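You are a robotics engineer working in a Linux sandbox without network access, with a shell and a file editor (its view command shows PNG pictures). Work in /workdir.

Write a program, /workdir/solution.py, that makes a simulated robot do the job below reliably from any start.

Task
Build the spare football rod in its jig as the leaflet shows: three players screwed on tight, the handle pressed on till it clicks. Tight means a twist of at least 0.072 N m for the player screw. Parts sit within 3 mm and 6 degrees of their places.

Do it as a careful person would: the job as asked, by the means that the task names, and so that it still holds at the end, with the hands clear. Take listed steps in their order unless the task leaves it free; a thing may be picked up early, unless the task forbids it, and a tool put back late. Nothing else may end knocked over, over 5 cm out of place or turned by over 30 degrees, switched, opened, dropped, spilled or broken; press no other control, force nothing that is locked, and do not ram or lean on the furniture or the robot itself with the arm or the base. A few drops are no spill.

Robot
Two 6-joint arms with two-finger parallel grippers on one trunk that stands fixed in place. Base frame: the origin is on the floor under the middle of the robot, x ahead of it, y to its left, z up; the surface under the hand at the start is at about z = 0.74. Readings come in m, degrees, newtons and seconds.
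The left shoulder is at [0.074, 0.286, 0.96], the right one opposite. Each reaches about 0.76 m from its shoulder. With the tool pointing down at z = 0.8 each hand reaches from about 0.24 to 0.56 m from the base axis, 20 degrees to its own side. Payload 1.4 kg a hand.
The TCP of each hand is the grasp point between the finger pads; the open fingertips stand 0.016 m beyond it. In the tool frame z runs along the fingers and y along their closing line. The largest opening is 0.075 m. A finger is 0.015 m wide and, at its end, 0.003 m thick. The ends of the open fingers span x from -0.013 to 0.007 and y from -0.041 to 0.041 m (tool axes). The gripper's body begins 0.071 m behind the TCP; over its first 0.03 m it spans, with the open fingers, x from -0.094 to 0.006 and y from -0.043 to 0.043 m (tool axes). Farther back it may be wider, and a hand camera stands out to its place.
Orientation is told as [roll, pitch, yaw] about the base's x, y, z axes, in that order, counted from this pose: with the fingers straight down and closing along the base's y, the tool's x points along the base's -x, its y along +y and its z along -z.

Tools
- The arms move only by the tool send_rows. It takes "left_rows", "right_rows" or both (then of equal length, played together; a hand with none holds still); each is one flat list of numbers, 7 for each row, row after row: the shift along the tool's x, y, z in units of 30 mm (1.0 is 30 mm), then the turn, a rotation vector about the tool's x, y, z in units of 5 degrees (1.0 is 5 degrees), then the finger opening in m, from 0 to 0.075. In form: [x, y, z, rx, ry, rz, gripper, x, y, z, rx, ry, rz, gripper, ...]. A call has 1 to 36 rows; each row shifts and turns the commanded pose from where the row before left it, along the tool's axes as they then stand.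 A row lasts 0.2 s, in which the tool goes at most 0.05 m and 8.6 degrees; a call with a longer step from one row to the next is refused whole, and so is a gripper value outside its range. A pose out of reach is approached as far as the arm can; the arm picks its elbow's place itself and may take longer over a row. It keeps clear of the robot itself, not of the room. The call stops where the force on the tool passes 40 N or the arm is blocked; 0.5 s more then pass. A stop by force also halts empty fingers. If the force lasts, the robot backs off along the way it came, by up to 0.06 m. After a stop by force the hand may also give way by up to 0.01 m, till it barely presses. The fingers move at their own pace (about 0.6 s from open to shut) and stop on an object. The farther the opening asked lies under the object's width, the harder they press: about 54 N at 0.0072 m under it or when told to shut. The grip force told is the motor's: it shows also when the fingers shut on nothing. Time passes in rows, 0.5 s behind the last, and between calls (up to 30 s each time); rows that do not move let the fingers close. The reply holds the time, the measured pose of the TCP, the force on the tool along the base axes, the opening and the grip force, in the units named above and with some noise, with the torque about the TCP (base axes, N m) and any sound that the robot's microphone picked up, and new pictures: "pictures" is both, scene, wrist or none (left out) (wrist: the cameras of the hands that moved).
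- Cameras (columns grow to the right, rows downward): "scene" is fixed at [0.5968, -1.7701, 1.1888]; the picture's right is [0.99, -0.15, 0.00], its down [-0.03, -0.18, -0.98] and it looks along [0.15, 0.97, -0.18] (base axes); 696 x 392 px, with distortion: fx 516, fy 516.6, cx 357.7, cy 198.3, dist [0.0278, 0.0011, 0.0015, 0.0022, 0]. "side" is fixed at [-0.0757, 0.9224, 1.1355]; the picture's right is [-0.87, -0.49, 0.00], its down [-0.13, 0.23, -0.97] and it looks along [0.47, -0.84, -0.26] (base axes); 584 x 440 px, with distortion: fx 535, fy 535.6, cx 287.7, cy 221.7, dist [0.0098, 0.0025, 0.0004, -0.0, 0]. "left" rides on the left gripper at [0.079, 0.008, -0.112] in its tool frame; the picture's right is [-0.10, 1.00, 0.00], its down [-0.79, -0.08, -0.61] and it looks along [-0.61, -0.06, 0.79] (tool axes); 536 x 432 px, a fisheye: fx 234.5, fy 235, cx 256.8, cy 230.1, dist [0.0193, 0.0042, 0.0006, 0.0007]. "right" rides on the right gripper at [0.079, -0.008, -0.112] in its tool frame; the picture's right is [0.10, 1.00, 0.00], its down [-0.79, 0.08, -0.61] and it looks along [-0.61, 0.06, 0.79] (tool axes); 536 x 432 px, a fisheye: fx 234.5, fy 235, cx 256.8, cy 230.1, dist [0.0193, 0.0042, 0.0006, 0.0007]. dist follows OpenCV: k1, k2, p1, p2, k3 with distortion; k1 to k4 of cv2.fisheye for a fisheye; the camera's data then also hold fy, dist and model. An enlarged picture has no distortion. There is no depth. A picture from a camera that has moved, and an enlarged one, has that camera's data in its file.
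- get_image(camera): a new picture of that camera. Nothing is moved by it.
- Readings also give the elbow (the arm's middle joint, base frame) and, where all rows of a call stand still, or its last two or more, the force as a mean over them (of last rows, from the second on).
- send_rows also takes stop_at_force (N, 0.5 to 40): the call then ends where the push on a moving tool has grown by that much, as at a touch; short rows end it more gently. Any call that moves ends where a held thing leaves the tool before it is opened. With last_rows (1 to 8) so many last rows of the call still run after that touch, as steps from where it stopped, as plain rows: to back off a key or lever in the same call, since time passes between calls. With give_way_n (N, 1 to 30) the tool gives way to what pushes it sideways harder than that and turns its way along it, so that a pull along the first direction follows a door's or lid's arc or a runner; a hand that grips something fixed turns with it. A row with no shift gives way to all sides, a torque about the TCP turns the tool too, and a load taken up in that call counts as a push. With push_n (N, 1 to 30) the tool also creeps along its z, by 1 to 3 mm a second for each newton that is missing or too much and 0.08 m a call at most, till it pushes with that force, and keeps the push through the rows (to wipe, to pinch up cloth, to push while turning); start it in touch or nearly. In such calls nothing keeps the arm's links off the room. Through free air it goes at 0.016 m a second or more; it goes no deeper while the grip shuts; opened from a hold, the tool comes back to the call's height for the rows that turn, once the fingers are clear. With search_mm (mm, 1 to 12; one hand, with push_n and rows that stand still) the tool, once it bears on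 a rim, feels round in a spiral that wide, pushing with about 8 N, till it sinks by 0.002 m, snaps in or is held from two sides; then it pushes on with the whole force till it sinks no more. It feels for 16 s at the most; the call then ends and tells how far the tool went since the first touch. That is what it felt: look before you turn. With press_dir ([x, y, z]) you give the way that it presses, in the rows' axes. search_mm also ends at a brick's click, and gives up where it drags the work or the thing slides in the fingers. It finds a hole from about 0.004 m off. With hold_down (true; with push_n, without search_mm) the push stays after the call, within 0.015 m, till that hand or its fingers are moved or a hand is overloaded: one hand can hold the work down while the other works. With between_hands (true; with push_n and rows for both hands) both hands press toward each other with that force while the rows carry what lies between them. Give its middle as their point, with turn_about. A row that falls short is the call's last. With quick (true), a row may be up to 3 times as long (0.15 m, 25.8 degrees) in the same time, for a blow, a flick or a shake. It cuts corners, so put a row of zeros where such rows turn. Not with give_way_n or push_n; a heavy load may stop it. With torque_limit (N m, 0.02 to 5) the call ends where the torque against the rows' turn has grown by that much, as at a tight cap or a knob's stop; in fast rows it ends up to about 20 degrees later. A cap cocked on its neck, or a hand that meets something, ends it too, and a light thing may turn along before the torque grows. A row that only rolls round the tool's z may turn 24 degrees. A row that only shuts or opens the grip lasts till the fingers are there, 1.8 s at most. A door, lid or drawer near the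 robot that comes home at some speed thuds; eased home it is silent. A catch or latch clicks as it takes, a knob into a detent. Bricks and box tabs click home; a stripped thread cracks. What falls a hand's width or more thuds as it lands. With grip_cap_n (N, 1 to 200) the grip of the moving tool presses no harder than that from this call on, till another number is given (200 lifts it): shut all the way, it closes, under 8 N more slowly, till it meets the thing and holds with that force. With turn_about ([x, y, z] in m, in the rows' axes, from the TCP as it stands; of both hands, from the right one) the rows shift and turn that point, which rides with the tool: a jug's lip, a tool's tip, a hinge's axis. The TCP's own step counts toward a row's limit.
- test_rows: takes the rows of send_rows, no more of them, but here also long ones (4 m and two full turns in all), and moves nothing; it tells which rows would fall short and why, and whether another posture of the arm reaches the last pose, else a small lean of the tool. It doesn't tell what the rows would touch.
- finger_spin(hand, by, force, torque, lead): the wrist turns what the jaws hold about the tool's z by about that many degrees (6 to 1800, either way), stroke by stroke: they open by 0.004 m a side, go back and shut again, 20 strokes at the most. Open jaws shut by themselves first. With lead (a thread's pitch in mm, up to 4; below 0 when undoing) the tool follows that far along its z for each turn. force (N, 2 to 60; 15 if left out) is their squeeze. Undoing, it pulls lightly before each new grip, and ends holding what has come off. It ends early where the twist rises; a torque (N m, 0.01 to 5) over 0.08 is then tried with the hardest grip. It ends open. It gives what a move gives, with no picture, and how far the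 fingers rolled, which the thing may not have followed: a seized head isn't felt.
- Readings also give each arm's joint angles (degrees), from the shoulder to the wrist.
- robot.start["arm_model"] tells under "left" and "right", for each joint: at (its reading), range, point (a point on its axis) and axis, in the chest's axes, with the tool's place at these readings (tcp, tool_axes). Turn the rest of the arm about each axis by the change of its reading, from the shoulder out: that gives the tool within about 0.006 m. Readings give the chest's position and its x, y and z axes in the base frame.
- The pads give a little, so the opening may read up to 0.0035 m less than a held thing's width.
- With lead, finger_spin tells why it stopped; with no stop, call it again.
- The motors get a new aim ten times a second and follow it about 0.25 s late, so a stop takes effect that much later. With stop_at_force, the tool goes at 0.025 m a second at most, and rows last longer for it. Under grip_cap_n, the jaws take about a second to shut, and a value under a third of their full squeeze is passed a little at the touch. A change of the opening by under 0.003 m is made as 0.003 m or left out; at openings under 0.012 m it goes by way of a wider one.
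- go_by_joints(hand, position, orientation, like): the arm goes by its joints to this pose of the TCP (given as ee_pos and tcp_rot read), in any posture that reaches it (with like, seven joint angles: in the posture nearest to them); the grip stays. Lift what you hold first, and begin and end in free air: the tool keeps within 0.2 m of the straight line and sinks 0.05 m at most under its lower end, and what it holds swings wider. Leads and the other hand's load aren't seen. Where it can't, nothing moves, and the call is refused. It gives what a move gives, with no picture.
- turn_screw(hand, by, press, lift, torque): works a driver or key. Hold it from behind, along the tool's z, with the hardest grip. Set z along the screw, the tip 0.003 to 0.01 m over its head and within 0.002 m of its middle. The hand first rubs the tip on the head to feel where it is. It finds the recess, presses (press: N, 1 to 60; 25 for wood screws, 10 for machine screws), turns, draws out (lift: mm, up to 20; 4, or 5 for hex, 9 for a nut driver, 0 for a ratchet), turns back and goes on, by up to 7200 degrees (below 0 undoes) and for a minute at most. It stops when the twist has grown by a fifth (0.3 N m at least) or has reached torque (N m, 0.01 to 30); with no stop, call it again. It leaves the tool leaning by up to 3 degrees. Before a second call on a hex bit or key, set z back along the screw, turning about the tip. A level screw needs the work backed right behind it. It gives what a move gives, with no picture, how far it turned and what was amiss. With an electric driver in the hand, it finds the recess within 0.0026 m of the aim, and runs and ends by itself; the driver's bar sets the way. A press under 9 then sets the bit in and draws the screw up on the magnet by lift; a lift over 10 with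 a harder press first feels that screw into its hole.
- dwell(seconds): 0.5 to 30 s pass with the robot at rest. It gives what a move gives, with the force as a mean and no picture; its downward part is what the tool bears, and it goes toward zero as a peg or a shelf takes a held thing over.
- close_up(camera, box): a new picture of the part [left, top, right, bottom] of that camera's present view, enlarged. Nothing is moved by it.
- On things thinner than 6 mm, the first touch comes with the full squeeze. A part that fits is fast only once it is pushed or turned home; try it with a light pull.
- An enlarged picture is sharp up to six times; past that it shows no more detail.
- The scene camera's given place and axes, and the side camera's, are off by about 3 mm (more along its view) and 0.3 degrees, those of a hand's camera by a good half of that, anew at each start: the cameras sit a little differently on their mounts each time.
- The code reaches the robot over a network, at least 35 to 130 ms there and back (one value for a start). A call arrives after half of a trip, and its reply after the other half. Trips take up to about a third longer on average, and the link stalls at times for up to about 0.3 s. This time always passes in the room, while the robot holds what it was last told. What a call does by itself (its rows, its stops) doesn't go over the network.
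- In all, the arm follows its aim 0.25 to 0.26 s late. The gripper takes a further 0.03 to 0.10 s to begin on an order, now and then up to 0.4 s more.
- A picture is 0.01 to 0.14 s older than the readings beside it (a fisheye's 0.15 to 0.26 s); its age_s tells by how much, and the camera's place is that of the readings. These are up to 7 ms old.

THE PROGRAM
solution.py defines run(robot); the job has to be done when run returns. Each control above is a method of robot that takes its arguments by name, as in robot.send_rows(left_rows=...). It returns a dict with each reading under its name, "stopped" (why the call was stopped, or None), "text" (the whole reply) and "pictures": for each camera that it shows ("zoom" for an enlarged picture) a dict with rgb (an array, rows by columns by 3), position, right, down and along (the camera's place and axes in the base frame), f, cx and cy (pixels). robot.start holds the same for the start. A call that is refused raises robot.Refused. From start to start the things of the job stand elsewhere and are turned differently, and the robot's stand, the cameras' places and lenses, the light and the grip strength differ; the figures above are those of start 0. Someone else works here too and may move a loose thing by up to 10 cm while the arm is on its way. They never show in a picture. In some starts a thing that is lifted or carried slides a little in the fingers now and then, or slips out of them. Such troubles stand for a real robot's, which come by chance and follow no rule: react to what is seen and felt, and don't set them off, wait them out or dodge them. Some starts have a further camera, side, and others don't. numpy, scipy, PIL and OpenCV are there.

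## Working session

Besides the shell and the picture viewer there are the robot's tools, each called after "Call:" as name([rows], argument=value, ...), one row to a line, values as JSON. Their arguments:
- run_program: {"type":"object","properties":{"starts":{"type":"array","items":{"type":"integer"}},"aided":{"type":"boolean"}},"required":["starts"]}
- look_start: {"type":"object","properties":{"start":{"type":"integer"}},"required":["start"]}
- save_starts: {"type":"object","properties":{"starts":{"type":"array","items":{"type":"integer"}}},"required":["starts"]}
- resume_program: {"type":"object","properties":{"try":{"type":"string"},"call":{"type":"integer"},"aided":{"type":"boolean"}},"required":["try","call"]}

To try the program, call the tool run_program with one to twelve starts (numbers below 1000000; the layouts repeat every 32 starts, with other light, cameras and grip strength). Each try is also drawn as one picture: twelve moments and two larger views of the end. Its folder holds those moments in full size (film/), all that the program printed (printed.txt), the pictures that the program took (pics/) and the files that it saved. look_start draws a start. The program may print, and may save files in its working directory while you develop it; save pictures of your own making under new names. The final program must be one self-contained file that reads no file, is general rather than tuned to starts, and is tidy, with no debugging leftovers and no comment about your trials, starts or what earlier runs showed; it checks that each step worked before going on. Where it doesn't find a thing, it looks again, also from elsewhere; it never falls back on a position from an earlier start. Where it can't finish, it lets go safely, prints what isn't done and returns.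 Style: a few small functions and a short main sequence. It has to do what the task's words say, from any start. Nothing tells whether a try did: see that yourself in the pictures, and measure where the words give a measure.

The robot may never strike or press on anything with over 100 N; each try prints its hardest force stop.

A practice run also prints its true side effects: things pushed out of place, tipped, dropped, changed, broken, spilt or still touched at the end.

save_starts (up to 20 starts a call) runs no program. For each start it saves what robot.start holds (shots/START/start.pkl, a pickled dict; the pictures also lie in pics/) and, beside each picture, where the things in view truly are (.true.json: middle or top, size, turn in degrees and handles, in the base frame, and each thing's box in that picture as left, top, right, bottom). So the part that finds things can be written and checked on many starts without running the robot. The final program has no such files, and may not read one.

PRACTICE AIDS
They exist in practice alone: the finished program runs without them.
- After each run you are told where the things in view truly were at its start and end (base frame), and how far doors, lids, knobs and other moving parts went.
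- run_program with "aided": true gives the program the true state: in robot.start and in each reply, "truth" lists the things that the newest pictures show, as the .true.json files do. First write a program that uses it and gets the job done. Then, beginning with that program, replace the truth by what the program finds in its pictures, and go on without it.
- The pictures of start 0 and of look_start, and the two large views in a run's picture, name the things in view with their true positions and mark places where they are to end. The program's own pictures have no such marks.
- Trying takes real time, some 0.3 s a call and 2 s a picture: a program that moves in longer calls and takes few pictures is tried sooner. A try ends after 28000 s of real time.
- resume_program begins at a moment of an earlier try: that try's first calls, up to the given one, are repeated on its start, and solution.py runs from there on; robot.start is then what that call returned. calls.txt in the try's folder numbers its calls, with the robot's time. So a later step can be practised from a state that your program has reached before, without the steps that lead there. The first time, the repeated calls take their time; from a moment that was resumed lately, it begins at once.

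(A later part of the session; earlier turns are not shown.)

```bash
cd /workdir && cat runs/017_start10/notes.txt
```

```text
[89] 5 h10 n3          tip [-1.   0.2 -1.3] [0.93 0.29 1.3 ] q [ 0.   0.1  0.1  0.   0.1 -0. ] [0.03 0.11 0.34 0.17 0.01 0.05]
[101] 5 h10 n3 side     tip [-1.4  0.9 -1.1] [0.78 0.35 1.37] q [-0.  -0.1  0.4 -0.1  0.3  0.1] [0.05 0.19 0.47 0.35 0.07 0.12]
[118] 5 h10 n3 side j0  tip [-2.   2.8 -3.3] [0.82 0.88 1.23] q [ 0.2  0.   0.7 -0.4  0.2  0.3] [0.11 0.16 0.26 0.23 0.06 0.11]
[130] 5 h10 n1          tip [-0.2  1.5 -1.2] [2.04 0.54 2.74] q [ 0.1  0.1  0.  -0.   0.2  0.2] [0.09 0.16 0.67 0.38 0.08 0.11]
[142] 5 h10 n8          tip [-1.9  0.9 -3. ] [0.52 0.3  2.06] q [-0.   0.1  0.5 -0.2  0.2  0.2] [0.03 0.19 0.29 0.28 0.04 0.11]
[160] 5 h20 n4          tip [-1.   1.2 -0.4] [0.37 0.41 0.38] q [ 0.  -0.1  0.3 -0.   0.2  0.2] [0.06 0.1  0.19 0.16 0.09 0.14]
[178] 5 h20 n10         tip [-1.4  0.6 -1.2] [0.33 0.4  1.25] q [-0.  -0.1  0.4 -0.1  0.2  0.2] [0.04 0.18 0.32 0.29 0.04 0.06]
[196] 5 ease            tip [-1.5  0.6 -2.1] [1.14 0.29 2.52] q [-0.   0.1  0.3 -0.   0.2  0.2] [0.03 0.24 0.49 0.34 0.04 0.06]
[205] 5 only 3          tip [-1.3  0.4  1.3] [0.97 0.32 0.45] q [-0.  -0.1 -0.1  0.5  0.2 -0. ] [0.04 0.06 0.16 0.31 0.02 0.02]
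[214] 5 only 4          tip [-0.9  1.1 -0.5] [0.46 0.25 0.37] q [-0.  -0.1  0.3 -0.1  0.3  0. ] [0.03 0.02 0.1  0.18 0.08 0.05]
[223] 5 dither          tip [-0.6  0.1 -0.9] [0.64 0.51 1.04] q [ 0.   0.1  0.1  0.  -0.  -0. ] [0.06 0.18 0.19 0.22 0.11 0.12]
[223] up [ 0.   -0.04 -0.15  0.19  0.    0.  ]
[234] 50 h10 n3          tip [-0.6 -0.4 -1.1] [0.52 0.45 0.72] q [-0.1  0.1 -0.1  0.2 -0.  -0.1] [0.05 0.07 0.2  0.25 0.09 0.05]
[251] 50 h10 n3 side     tip [-1.   0.8 -1.9] [0.61 0.5  0.36] q [-0.1  0.2  0.   0.2  0.2  0.2] [0.08 0.1  0.17 0.15 0.13 0.12]
[268] 50 h10 n3 side j0  tip [ 0.   2.7 -1.6] [0.41 0.53 0.43] q [ 0.2  0.1 -0.   0.2  0.2  0.2] [0.07 0.08 0.22 0.36 0.11 0.07]
[284] 50 h10 n1          tip [0.7 0.4 2. ] [1.13 1.09 0.85] q [ 0.  -0.3  0.2 -0.3  0.1  0.2] [0.11 0.18 0.33 0.31 0.21 0.12]
[300] 50 h10 n8          tip [-1.3  1.4 -1.5] [0.32 0.32 0.63] q [-0.   0.   0.2  0.1  0.2  0.3] [0.03 0.13 0.15 0.22 0.06 0.08]
[318] 50 h20 n4          tip [-1.5  1.7 -2.1] [0.53 0.39 0.58] q [-0.   0.1  0.   0.4  0.3  0.1] [0.06 0.1  0.24 0.27 0.09 0.07]
[336] 50 h20 n10         tip [-1.5  0.9 -1.6] [0.48 0.58 0.43] q [-0.1  0.   0.2  0.1  0.1  0.2] [0.05 0.09 0.15 0.13 0.09 0.11]
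[354] 50 ease            tip [-1.4  1.4 -1.9] [0.53 0.49 0.44] q [0.  0.1 0.  0.4 0.1 0.2] [0.07 0.06 0.15 0.16 0.1  0.14]
[363] 50 only 3          tip [-2.3  1.1 -1.6] [0.69 0.81 0.72] q [ 0.  -0.1  0.1  0.5 -0.1  0.1] [0.07 0.03 0.09 0.19 0.03 0.08]
[372] 50 only 4          tip [0.5 1.  0.9] [0.34 0.68 0.23] q [-0.  -0.1  0.1 -0.2  0.4  0. ] [0.08 0.02 0.05 0.18 0.15 0.13]
[381] 50 dither          tip [-1.5 -0.1 -2.5] [0.84 0.66 1.22] q [-0.1  0.2  0.2  0.  -0.1 -0.1] [0.08 0.15 0.2  0.26 0.11 0.08]
[381] up [ 0.   -0.12 -0.08  0.2   0.    0.  ]
```

```bash
cd /workdir; ls; wc -l src/*.py dev/*.py
```

```text
build.sh
dev
mkstate.py
mont.py
pics
runs
shots
show.py
solution.py
src
start0
   149 src/a_geometry.py
   205 src/b_vision.py
   123 src/c_shapes.py
   193 src/d_arm.py
   111 src/e_bench.py
   166 src/f_find.py
   175 src/g_carry.py
    54 dev/calib.py
    25 dev/dbg.py
    38 dev/e1.py
    22 dev/e10.py
    32 dev/e11.py
    46 dev/e2.py
    21 dev/e3.py
    62 dev/e4.py
    20 dev/e5.py
    34 dev/e6.py
    29 dev/e7.py
    15 dev/e8.py
    23 dev/e9.py
    31 dev/fit_arm.py
    18 dev/fit_finger.py
    40 dev/fit_halves.py
    39 dev/fit_rest.py
     1 dev/h.py
    69 dev/hooks.py
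    37 dev/kin.py
    26 dev/mv.py
     3 dev/state.py
    19 dev/t_plan.py
    89 dev/tools.py
   167 dev/vis.py
  2082 total
```

```bash
cd /workdir; cat src/a_geometry.py src/b_vision.py src/c_shapes.py
```

```text
"""Builds the spare football rod in its jig: back halves, rod, front halves, screws, handle.

Everything is placed in the jig's frame: the origin lies on the rod's line in the middle nest,
x points to the players' heads, y along the rod to the stop and z up. Lengths are in m and angles
in degrees, but shapes are written in mm. Parts are found by fitting their outlines to the hand
cameras' pictures; the jig's outline tells each arm where it truly is.
"""
import copy
import itertools
import time

import cv2
import numpy as np
from scipy.spatial.transform import Rotation

MM = 0.001
X, Y, Z = np.eye(3)
DOWN = np.diag([-1.0, 1.0, -1.0])
TABLE, BOARD = -49 * MM, -14 * MM
NEAR, FAR = np.array([-0.222, -0.63]), np.array([0.25, 0.53])
NESTS = (190 * MM, 0.0, -190 * MM)


class Trouble(Exception):
    """A step did not work."""


# ---------------------------------------------------------------- geometry

def unit(v):
    v = np.asarray(v, float)
    return v / np.maximum(np.linalg.norm(v, axis=-1, keepdims=True), 1e-12)


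def pose(R=np.eye(3), p=(0, 0, 0)):
    T = np.zeros(np.broadcast_shapes(np.shape(R)[:-2], np.shape(p)[:-1]) + (4, 4))
    T[..., :3, :3], T[..., :3, 3], T[..., 3, 3] = R, p, 1
    return T


def shift(x=0, y=0, z=0):
    return pose(p=np.stack(np.broadcast_arrays(x, y, z), -1))


def turn(axis, degrees):
    angle = np.radians(degrees)[..., None, None]
    cross = np.cross(np.eye(3), axis)
    return pose(np.eye(3) + np.sin(angle) * cross + (1 - np.cos(angle)) * cross @ cross)


def inv(T):
    R = np.swapaxes(T[..., :3, :3], -1, -2)
    return pose(R, -(R @ T[..., :3, 3:])[..., 0])


def apply(T, points):
    return np.asarray(points) @ np.swapaxes(T[..., :3, :3], -1, -2) + (T[:3, 3] if T.ndim == 2 else T[..., None, :3, 3])


def twist(move):
    """The pose that a shift and a rotation vector (radians) give."""
    return pose(Rotation.from_rotvec(move[..., 3:]).as_matrix(), move[..., :3])


def untwist(T):
    return np.concatenate([T[..., :3, 3], Rotation.from_matrix(T[..., :3, :3]).as_rotvec()], -1)


def apart(A, B):
    """Distance and angle between two poses."""
    move = untwist(inv(A) @ B)
    return np.linalg.norm(move[..., :3], axis=-1), np.degrees(np.linalg.norm(move[..., 3:], axis=-1))


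def between(A, B, steps):
    """Poses along the straight way from A to B, without A."""
    return A @ twist(np.outer(np.arange(1, steps + 1) / steps, untwist(inv(A) @ B)))


def heading(T):
    return np.degrees(np.arctan2(T[..., 1, 0], T[..., 0, 0]))


def doubt(mm, degrees):
    """The covariance of a pose that is unsure by so much along and about its axes."""
    return np.diag(np.r_[np.ones(3) * mm * MM, np.radians(np.ones(3) * degrees)] ** 2)


def carried(T):
    """The matrix that retells a small move of a frame for the frame that lies at T in it."""
    R = T[:3, :3].T
    return np.block([[R, -R @ np.cross(np.eye(3), T[:3, 3])], [np.zeros((3, 3)), R]])


def round_about(point, radius):
    return np.asarray(point) + radius * np.array([X, -X, Y, -Y])


def hand_at(tip, yaw=0, tilt=0, lean=0):
    """The tool's pose with its fingertips at `tip`; tilt leans it over its camera, lean along its jaws."""
    return pose(p=tip) @ turn(Z, yaw) @ turn(X, lean) @ turn(Y, -np.asarray(tilt)) @ pose(DOWN) @ shift(z=-TIP)


# ---------------------------------------------------------------- kinematics

TIP = 16 * MM
SHOULDERS = {'left': (0.06, 0.3, 0.96), 'right': (0.06, -0.3, 0.96)}
UPPER, FORE, CRANK = 0.264, np.hypot(0.06, 0.245), np.arctan2(0.06, 0.245)
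LINKS = ((Z, (0, 0, 0)), (Y, (0.02, 0, 0)), (Y, (0, 0, UPPER)), (Y, (-0.06, 0, 0.245)), (-X, (0, 0, 0.074)), (Z, (0, 0, 0)))
FLANGE = np.array([0.044, 0, 0.1663])
LIMITS = np.array([[-100, -30, 28, -84, -84, -115], [100, 110, 162, 85, 84, 115]])


def frames(q):
    """The frame of each joint and of the tool, from the shoulder."""
    chain = [np.eye(4)]
    for k, (axis, offset) in enumerate(LINKS):
        chain.append(chain[-1] @ pose(p=offset) @ turn(axis, q[..., k]))
    return chain[1:] + [chain[-1] @ pose(p=FLANGE)]


def forward(q):
    return frames(q)[-1]


def inverse(T):
    """Joint angles for a tool pose told from the shoulder; out of reach, the elbow comes out straight."""
    wrist = T[..., :3, 3] - T[..., :3, :3] @ FLANGE
    yaw = np.degrees(np.arctan2(wrist[..., 1], wrist[..., 0]))
    local = turn(Z, -yaw) @ T
    pitch = np.arctan2(local[..., 0, 2], local[..., 2, 2]) % (2 * np.pi)
    side = np.degrees(np.arcsin(np.clip(local[..., 1, 2], -1, 1)))
    roll = heading(turn(X, side) @ turn(Y, -np.degrees(pitch)) @ local)
    out = np.hypot(wrist[..., 0], wrist[..., 1]) - 0.02 - 0.074 * np.sin(pitch)
    up = wrist[..., 2] - 0.074 * np.cos(pitch)
    bend = np.arccos(np.clip((out ** 2 + up ** 2 - UPPER ** 2 - FORE ** 2) / (2 * UPPER * FORE), -1, 1))
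    shoulder = np.degrees(np.arctan2(out, up) - np.arctan2(FORE * np.sin(bend), UPPER + FORE * np.cos(bend)))
    elbow = np.degrees(bend + CRANK)
    return np.stack([yaw, shoulder, elbow, np.degrees(pitch) - shoulder - elbow, side, roll], -1)


def jacobian(q):
    """The tool's small moves, in its own axes, for a degree of each joint."""
    return untwist(inv(forward(q)) @ forward(q + 0.01 * np.eye(6))).T / 0.01


def spare(q):
    """How many degrees the joints keep from their limits."""
    return np.minimum(q - LIMITS[0], LIMITS[1] - q).min(-1)


# ---------------------------------------------------------------- outlines and how they are fitted

ANY, DARK, LIGHT = (0, 0, 0), (-.58, -.58, -.58), (.58, .58, .58)
BLUE, WARM, RED = (-.9, -.2, .5), (.7, 0, -.7), (.5, -.9, -.4)


class Shape:
    """A thing's edges and solid boxes. An edge point holds its place, its tangent, the normals of the two
    faces that meet there, the radius of their fillet and how the thing's colour differs from what lies behind."""

    def __init__(self, step=2.0):
        self.step, self.rows, self.solids, self.dark = step, np.zeros((0, 16)), [], []

    def add(self, points, tangent, n1, n2, radius, tone):
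        columns = [points * MM, tangent, n1, n2, [radius * MM], tone]
        self.rows = np.vstack([self.rows, np.hstack([np.broadcast_to(c, (len(points), np.shape(c)[-1])) for c in columns])])

    def edge(self, a, b, n1, n2, radius=0, tone=ANY, step=None):
        a, b = np.array(a, float), np.array(b, float)
        n = max(1, int(np.linalg.norm(b - a) / (step or self.step) + 0.37))
        self.add(a + np.outer((np.arange(n) + 0.5) / n, b - a), unit(b - a), unit(n1), unit(n2), radius, tone)

    def solid(self, a, b, inset=0):
        self.solids.append(np.array([np.minimum(a, b) + inset, np.maximum(a, b) - inset]) * MM)

    def box(self, a, b, radius=0, tone=ANY, step=None):
        self.solid(a, b, 0.35 * radius)
        if tone == DARK:
            self.dark.append(self.solids[-1])
        corner = np.array([np.minimum(a, b) + radius, np.maximum(a, b) - radius], float)
        for (j, k), sj, sk in itertools.product(((1, 2), (2, 0), (0, 1)), (0, 1), (0, 1)):
            ends = corner.copy()
            ends[:, j], ends[:, k] = corner[sj, j], corner[sk, k]
            self.edge(*ends, np.eye(3)[j] * (2 * sj - 1), np.eye(3)[k] * (2 * sk - 1), radius, tone, step)

    def ring(self, centre, radius, normal=Z, tone=ANY, n=16, hole=False):
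        """The rim of a round face, or of a hole in a face."""
        u = unit(np.cross(normal, (0.3, 0.5, 0.7)))
        angle = np.arange(n)[:, None] * 2 * np.pi / n
        out = np.cos(angle) * u + np.sin(angle) * np.cross(normal, u)
        self.add(centre + radius * out, np.cross(normal, out), normal, unit(normal + 0.01 * out) if hole else out, 0, tone)

    def tube(self, a, b, radius, tone=ANY, step=None):
        u = unit(np.cross(np.subtract(b, a), (0.3, 0.5, 0.7)))
        v = np.cross(unit(np.subtract(b, a)), u)
        for n1, n2 in ((u, v), (v, -u), (-u, -v), (-v, u)):
            self.edge(a, b, n1, n2, radius, tone, step)


def project(lens, points):
    """The pixels of points that are told in the camera's own axes."""
    off = np.maximum(np.linalg.norm(points[..., :2], axis=-1, keepdims=True), 1e-9)
    if lens.get('model') == 'fisheye':
        angle = np.arctan2(off, points[..., 2:])
        out = angle * np.polyval(np.r_[lens['dist'][::-1], 1], angle ** 2)
    else:
        out = off / np.maximum(points[..., 2:], MM)
    return points[..., :2] / off * out * (lens['f'], lens.get('fy', lens['f'])) + (lens['cx'], lens['cy'])


def sample(image, pixels):
    return cv2.remap(image, pixels.astype(np.float32), None, cv2.INTER_LINEAR, borderMode=cv2.BORDER_REPLICATE)


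class View:
    """A picture, the pose `eye` of its camera, and the pixels that the hand leaves `free`."""

    def __init__(self, picture, eye):
        self.lens, self.eye = picture, eye
        self.rgb = picture['rgb'].astype(np.float32)
        self.free = np.zeros(self.rgb.shape[:2], np.uint8)
        self.free[3:-3, 3:-3] = 1

    def project(self, points):
        return project(self.lens, (points - self.eye[:3, 3]) @ self.eye[:3, :3])

    def sees(self, pixels):
        rows, columns = self.free.shape
        return self.free[np.clip(pixels[..., 1], 0, rows - 1).astype(int), np.clip(pixels[..., 0], 0, columns - 1).astype(int)] > 0

    def cover(self, points, margin):
        """Leaves out what the hull of these points hides."""
        hull = cv2.convexHull(np.clip(self.project(points), -3000, 3000).astype(np.int32))
        cv2.fillConvexPoly(self.free, hull, 0)
        cv2.polylines(self.free, [hull], True, 0, 2 * margin)

    def without(self, things):
        """A copy that also leaves out what these things cover."""
        view = copy.copy(self)
        view.free = self.free.copy()
        for T, (low, high) in ((T, solid) for shape, T in things for solid in shape.solids):
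            points = apply(T, grid(low - 3 * MM, high + 3 * MM, 0.05))
            ahead = apply(inv(self.eye), points)[:, 2] > 0.03
            if ahead.any():
                view.cover(points[ahead], 1)
        return view

    def plan(self, low, high, z, step):
        """The level plane at z as seen from above: its points, their colours and which of them are in view."""
        x, y = np.meshgrid(np.arange(low[0], high[0], step), np.arange(low[1], high[1], step), indexing='ij')
        points = np.stack([x, y, np.full(x.shape, z)], -1)
        pixels = self.project(points)
        return points, sample(self.rgb, pixels), self.sees(pixels)


def behind(points, eye, solids, inset):
    """Which of the points one of the boxes hides from the eye."""
    if not len(solids):
        return np.zeros(len(points), bool)
    t = (np.array(solids) + [[inset], [-inset]] - points[:, None, None]) / ((eye - points)[:, None, None] + 1e-12)
    near, far = t.min(2).max(2), t.max(2).min(2)
    return ((near < far) & (far > 0) & (near < 1)).any(1)


def outline(view, shape, T, others=()):
    """The edge points that show when the shape lies at T: place on the shape, pixel, outward normal, tone."""
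    eye = apply(inv(T), view.eye[:3, 3])
    rows = shape.rows[view.sees(view.project(apply(T, shape.rows[:, :3])))]
    points, tangent, n1, n2, radius, tone = np.split(rows, [3, 6, 9, 12, 13], 1)
    ray = unit(eye - points)
    f1, f2 = (n1 * ray).sum(1), (n2 * ray).sum(1)
    rim, hole = f1 * f2 < 0, ((n1 * n2).sum(1) > 0.99) & (f1 > 0.15)
    crease = (np.minimum(f1, f2) > 0.12) & (radius[:, 0] == 0)
    out = unit(np.cross(tangent, ray))
    out *= np.sign((out * np.where(hole[:, None], n2 - n1, n1 + n2)).sum(1, keepdims=True) + 1e-15)
    points = points + radius * out
    pixels = view.project(apply(T, points))
    normal = unit(view.project(apply(T, points + 0.1 * MM * tangent)) - pixels)[:, ::-1] * (1, -1)
    normal *= np.sign((normal * (view.project(apply(T, points + 0.1 * MM * out)) - pixels)).sum(1, keepdims=True))
    keep = (rim | hole | crease) & view.sees(pixels) & (np.abs((ray * tangent).sum(1)) < 0.96)
    keep[keep] = ~behind(points[keep], eye, shape.solids, 0.25 * MM)
    black = keep & (tone == DARK).all(1) & ~hole
    keep[black] = ~behind((points + 0.6 * MM * out)[black], (points - 0.03 * ray)[black], shape.dark, 0)
    for other, place in others:
        keep[keep] = ~behind(apply(inv(place) @ T, points[keep]), apply(inv(place), view.eye[:3, 3]), other.solids, -0.5 * MM)
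    return points[keep], pixels[keep], normal[keep], (tone * (rim | hole)[:, None])[keep]


def motion(view, T, points, pixels):
    """How the points' pixels follow each of the six small moves of the shape."""
    return np.moveaxis(view.project(apply(T @ twist(np.eye(6) * 1e-5), points)) - pixels, 0, -1) / 1e-5


def contrast(step, tone):
    """How much a colour step, inside less outside, looks like the edge that is expected."""
    return np.where(tone.any(-1), np.maximum((step * tone).sum(-1), 0), 0.7 * np.linalg.norm(step, axis=-1))


def search(view, shape, T, unsure, others=(), tries=1500):
    """Places a shape roughly: ever narrower random tries, scored on ever sharper copies of the picture."""
    rng = np.random.default_rng(0)
    seen = outline(view, shape, T, others)
    if len(seen[0]) < 10:
        return T
    pick = rng.permutation(len(seen[0]))[:160]
    points, pixels, normal, tone = (part[pick] for part in seen)
    spread = np.linalg.cholesky(unsure)
    follow = motion(view, T, points, pixels) @ spread
    width = np.sqrt((follow ** 2).sum((1, 2)).mean() / 2)
    moves = np.vstack([np.zeros(6), rng.normal(size=(tries, 6))])
    for shrink in (0.4, 0.2, 0.1, 0.05):
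        blur = float(np.clip(width * shrink * 0.5, 1.2, 7))
        image = cv2.GaussianBlur(view.rgb, (0, 0), blur * 0.7)
        at = pixels + np.einsum('nij,mj->mni', follow, moves)
        strength = contrast(sample(image, at - blur * normal) - sample(image, at + blur * normal), tone)
        best = moves[np.argsort(0.003 * (moves ** 2).sum(1) - (strength / (strength + 40)).mean(1))[:15]]
        moves = np.vstack([best, best[rng.integers(15, size=tries // 2)] + rng.normal(size=(tries // 2, 6)) * shrink])
    return T @ twist(spread @ best[0])


def peaks(view, pixels, normal, tone, reach):
    """The edges of the picture that lie across each outline point: their offsets and strengths (0 to 1)."""
    k = np.arange(-reach - 2, reach + 3)
    line = pixels[:, None] + k[:, None] * normal[:, None]
    colour = sum(sample(view.rgb, line + side * normal[:, None, ::-1] * (1, -1)) for side in (-1.5, 0, 1.5)) / 3
    step = contrast(colour[:, :-2] - colour[:, 2:], tone[:, None])
    before, here, after = step[:, :-2], step[:, 1:-1], step[:, 2:]
    top = (here >= before) & (here > after) & (here > 4)
    offset = k[2:-2] + 0.5 * (after - before) / np.maximum(2 * here - before - after, 1e-6)
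    return top * offset, top * here / (here + 15) * np.sqrt(here / (here.max(1, keepdims=True) + 1e-6))


def fit(view, shape, T, unsure, others=(), rough=True):
    """Places a shape on the picture's edges. Gives its pose, the share of its outline that was found,
    and the information that the picture holds about the pose."""
    start, prior = T, np.linalg.inv(unsure)
    if rough:
        T = search(view, shape, T, unsure, others)
    for reach in (8, 5, 3):
        points, pixels, normal, tone = outline(view, shape, T, others)
        if len(points) < 10:
            return start, 0.0, np.zeros((6, 6))
        follow = np.einsum('ni,nij->nj', normal, motion(view, T, points, pixels))
        offset, strength = peaks(view, pixels, normal, tone, reach)
        gone, move = untwist(inv(start) @ T), np.zeros(6)
        for width in np.geomspace(reach * 0.6, max(0.6, reach * 0.2), 6):
            weight = strength * np.exp(-0.5 * ((offset - (follow @ move)[:, None]) / width) ** 2)
            weight /= (weight.sum(1, keepdims=True) + 0.15) * max(1.0, width) ** 2
            information = follow.T * weight.sum(1) @ follow
            move = np.linalg.solve(information + prior, follow.T @ (weight * offset).sum(1) - prior @ gone)
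        T = T @ twist(move)
    found = ((np.abs(offset - (follow @ move)[:, None]) < 1.3) & (strength > 0.25)).any(1)
    return T, found.mean(), information


# ---------------------------------------------------------------- the things' shapes

def jig_shape():
    shape = Shape(3)
    for y in np.array(NESTS) / MM:
        for side in (1, -1):
            shape.box((-22.5, y + side * 15.55, -14), (21.25, y + side * 20.05, -9.1), 0.9, DARK)
            shape.box((16.8, y + side * 11.3, -14), (21.25, y + side * 15.55, -9.1), 0.9, DARK)
            shape.box((-77, y + side * 11.7, -14), (-62.15, y + side * 15.65, -3.05), 0.9, DARK)
        shape.box((-81.25, y - 15.65, -14), (-77, y + 15.65, -3.05), 0.9, DARK)
        shape.box((-77, y - 11, -14), (-58.1, y + 11, -8.2), 0.9, DARK)
    for y in (-222, 246):
        shape.solid((-93, y, -49), (50, y + 32, -32))
    shape.box((-91.55, -234, -32), (48.45, 288, -14), 1.5, ANY, 6)
    shape.box((-20.6, 270.1, -14), (18.4, 286.4, 13), 1.5, WARM)
    return shape


def half_shape(up):
    """A player's front (up = 1) or back (-1) half, from the rod's line on its parting face, head to x."""
    shape, top = Shape(), up * 14
    shape.box((-76, -10.75, 0), (-61, 10.75, up * 8), 0.2, DARK)
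    shape.box((-61, -7.85, 0), (-37.3, 7.85, up * 6.6), 1.5, BLUE)
    shape.box((-37.3, -12.6, 0), (-22.1, 12.6, up * 10.5), 2, LIGHT)
    shape.solid((-22.1, -15, up * 8.2), (17, 15, top))
    shape.solid((17, -8, 0), (34, 8, up * 7))
    for x, out in ((-22.1, -X), (17, X)):
        groove = out[0] * 8.2
        shape.solid((x, -15, 0), (groove, 15, top))
        shape.edge((x, -15, 0), (x, 15, 0), out, -up * Z, 0, BLUE)
        shape.edge((x, -15, top), (x, 15, top), out, up * Z, 0, BLUE)
        shape.edge((groove, -15, 0), (groove, 15, 0), -out, -up * Z)
        for side in (1, -1):
            shape.edge((x, side * 15, 0), (x, side * 15, top), out, side * Y, 0, BLUE)
            shape.edge((x, side * 15, 0), (groove, side * 15, 0), -up * Z, side * Y, 0, BLUE)
    for side in (1, -1):
        shape.edge((-22.1, side * 15, top), (17, side * 15, top), up * Z, side * Y, 0, BLUE)
    if up > 0:
        shape.ring((0, 0, 14), 2.7, Z, DARK, 16, hole=True)
        for x, out in ((-18.7, -X), (-13.4, X)):
            shape.edge((x, -14, 14), (x, 14, 14), Z, Z + 0.01 * out, 0, LIGHT, 1.5)
    else:
        shape.ring((0, 0, -7.5), 3.85, Z, WARM, 16, hole=True)
        shape.ring((26.2, 0, 0), 9.85, Z, ANY, 24)
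    return shape


def handle_shape():
    """The handle, from its middle, with the bore to x."""
    shape = Shape(3)
    sides = turn(X, np.arange(-1, 8) * 45.0)[:, :3, 1]
    corners = turn(X, np.arange(9) * 45.0 - 22.5)[:, :3, 1] / np.cos(np.pi / 8)
    for before, side, a, b in zip(sides, sides[1:], corners, corners[1:]):
        shape.edge(15.45 * a - 46.7 * X, 15.45 * a + 46.7 * X, before, side, 0, WARM, 5)
        for out in (X, -X):
            shape.edge(15.45 * a + 46.7 * out, 15.45 * b + 46.7 * out, side, side + out, 0, WARM)
            shape.edge(12 * a + 50 * out, 12 * b + 50 * out, out, side + out, 0, WARM)
    shape.solid((-47, -15, -6.4), (47, 15, 6.4))
    shape.solid((-47, -10.9, -10.9), (47, 10.9, 10.9))
    shape.solid((-47, -6.4, -15), (47, 6.4, 15))
    return shape


def rod_shape():
    """The rod, from its middle hole, with the plain end to x."""
    shape = Shape(1.5)
    shape.tube((-330, 0, 0), (270, 0, 0), 8, ANY, 8)
    shape.solid((-330, -7.4, -3), (270, 7.4, 3))
    shape.solid((-330, -5.6, -5.6), (270, 5.6, 5.6))
    shape.solid((-330, -3, -7.4), (270, 3, 7.4))
    return shape


def block_shape(*boxes, tone=WARM):
    shape = Shape(4)
    for low, high in boxes:
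        shape.box(low, high, 0, tone)
    return shape


def tips_shape(opening):
    """The fingertips as the hand's own camera sees them."""
    shape = Shape(1)
    for side in (1, -1):
        y = side * opening / MM / 2
        shape.edge((6, y + side * 3, 14), (6, y + side * 6.5, -10), X, side * Y, 0, DARK)
        shape.edge((6, y + side * 0.5, 16), (6, y + side * 2.5, 16), X, Z, 0, DARK, 0.25)
        shape.edge((-8, y, 13), (-30, y, -9), -side * Y, Z - X, 0, DARK)
    return shape


JIG, BACK, FRONT, HANDLE, ROD = jig_shape(), half_shape(-1), half_shape(1), handle_shape(), rod_shape()
SCREW = block_shape(((0, -4.5, -4.5), (4, 4.5, 4.5)), ((4, -2.5, -2.5), (31, 2.5, 2.5)))
SCREW_BLOCK = block_shape(((-20, -50, -20), (20, 50, 0)))
TOOL_BLOCK = block_shape(((-52, -35, -70), (52, 35, 0)))
TOOL_BLOCK.solid((-30, -30, 0), (30, 30, 165))
SCREWDRIVER = block_shape(((-50, -17, -15), (55, 17, 17)), ((55, -5, -15), (158, 5, 4)))
ROD_REST = block_shape(((-230, -16, -22), (170, 16, -10)), ((-230, -16, -22), (-205, 16, 2)), ((145, -16, -22), (170, 16, 2)))
LEAFLET = block_shape(*(((20 * k, -260, 0), (200, 260, 35 * k + 25)) for k in range(8)))
UNSEEN = block_shape(((-300, -750, 0), (250, 650, 40)), ((230, -750, 0), (400, 650, 270)), ((0, -560, 0), (130, -400, 235)))
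FINGER = np.array([(x, y, z) for z, back, thick in ((16, -6, 3), (-12, -34, 6.5), (-45, -70, 19), (-71, -94, 30))
                   for x in (6, back) for y in (0, thick)]) * MM
PALM = np.array(list(itertools.product((-94, 6), (-62, 62), (-71, -130)))) * MM
CAMERA = np.array([79, 0, -112]) * MM


def grid(low, high, step):
    """Points on the faces of a box."""
    points = np.array(list(itertools.product(*(np.linspace(a, b, int(np.ceil((b - a) / step)) + 1) for a, b in zip(low, high)))))
    return points[(np.isclose(points, low) | np.isclose(points, high)).any(1)]


BLADE = np.array([(x, y, z) for z in np.array([16, 13, 10, 6, 2, -3, -8, -14, -22, -32, -45, -58]) * MM
                  for back, thick in [[np.interp(-z, -FINGER[3::4, 2], FINGER[3::4, k]) for k in (0, 1)]]
                  for x in np.linspace(6 * MM, back, 4) for y in (0, thick)])
WRIST = np.vstack([grid(PALM.min(0), PALM.max(0), 0.034), grid((-0.075, -0.03, -0.2), (-0.013, 0.03, -0.13), 0.035),
                   CAMERA + grid((-0.012, -0.02, -0.012), (0.012, 0.02, 0.012), 0.024), CAMERA - (0.04, 0, 0)])


def finger(side, opening, points=FINGER):
    return (points + opening / 2 * Y) * (1, side, 1)
```

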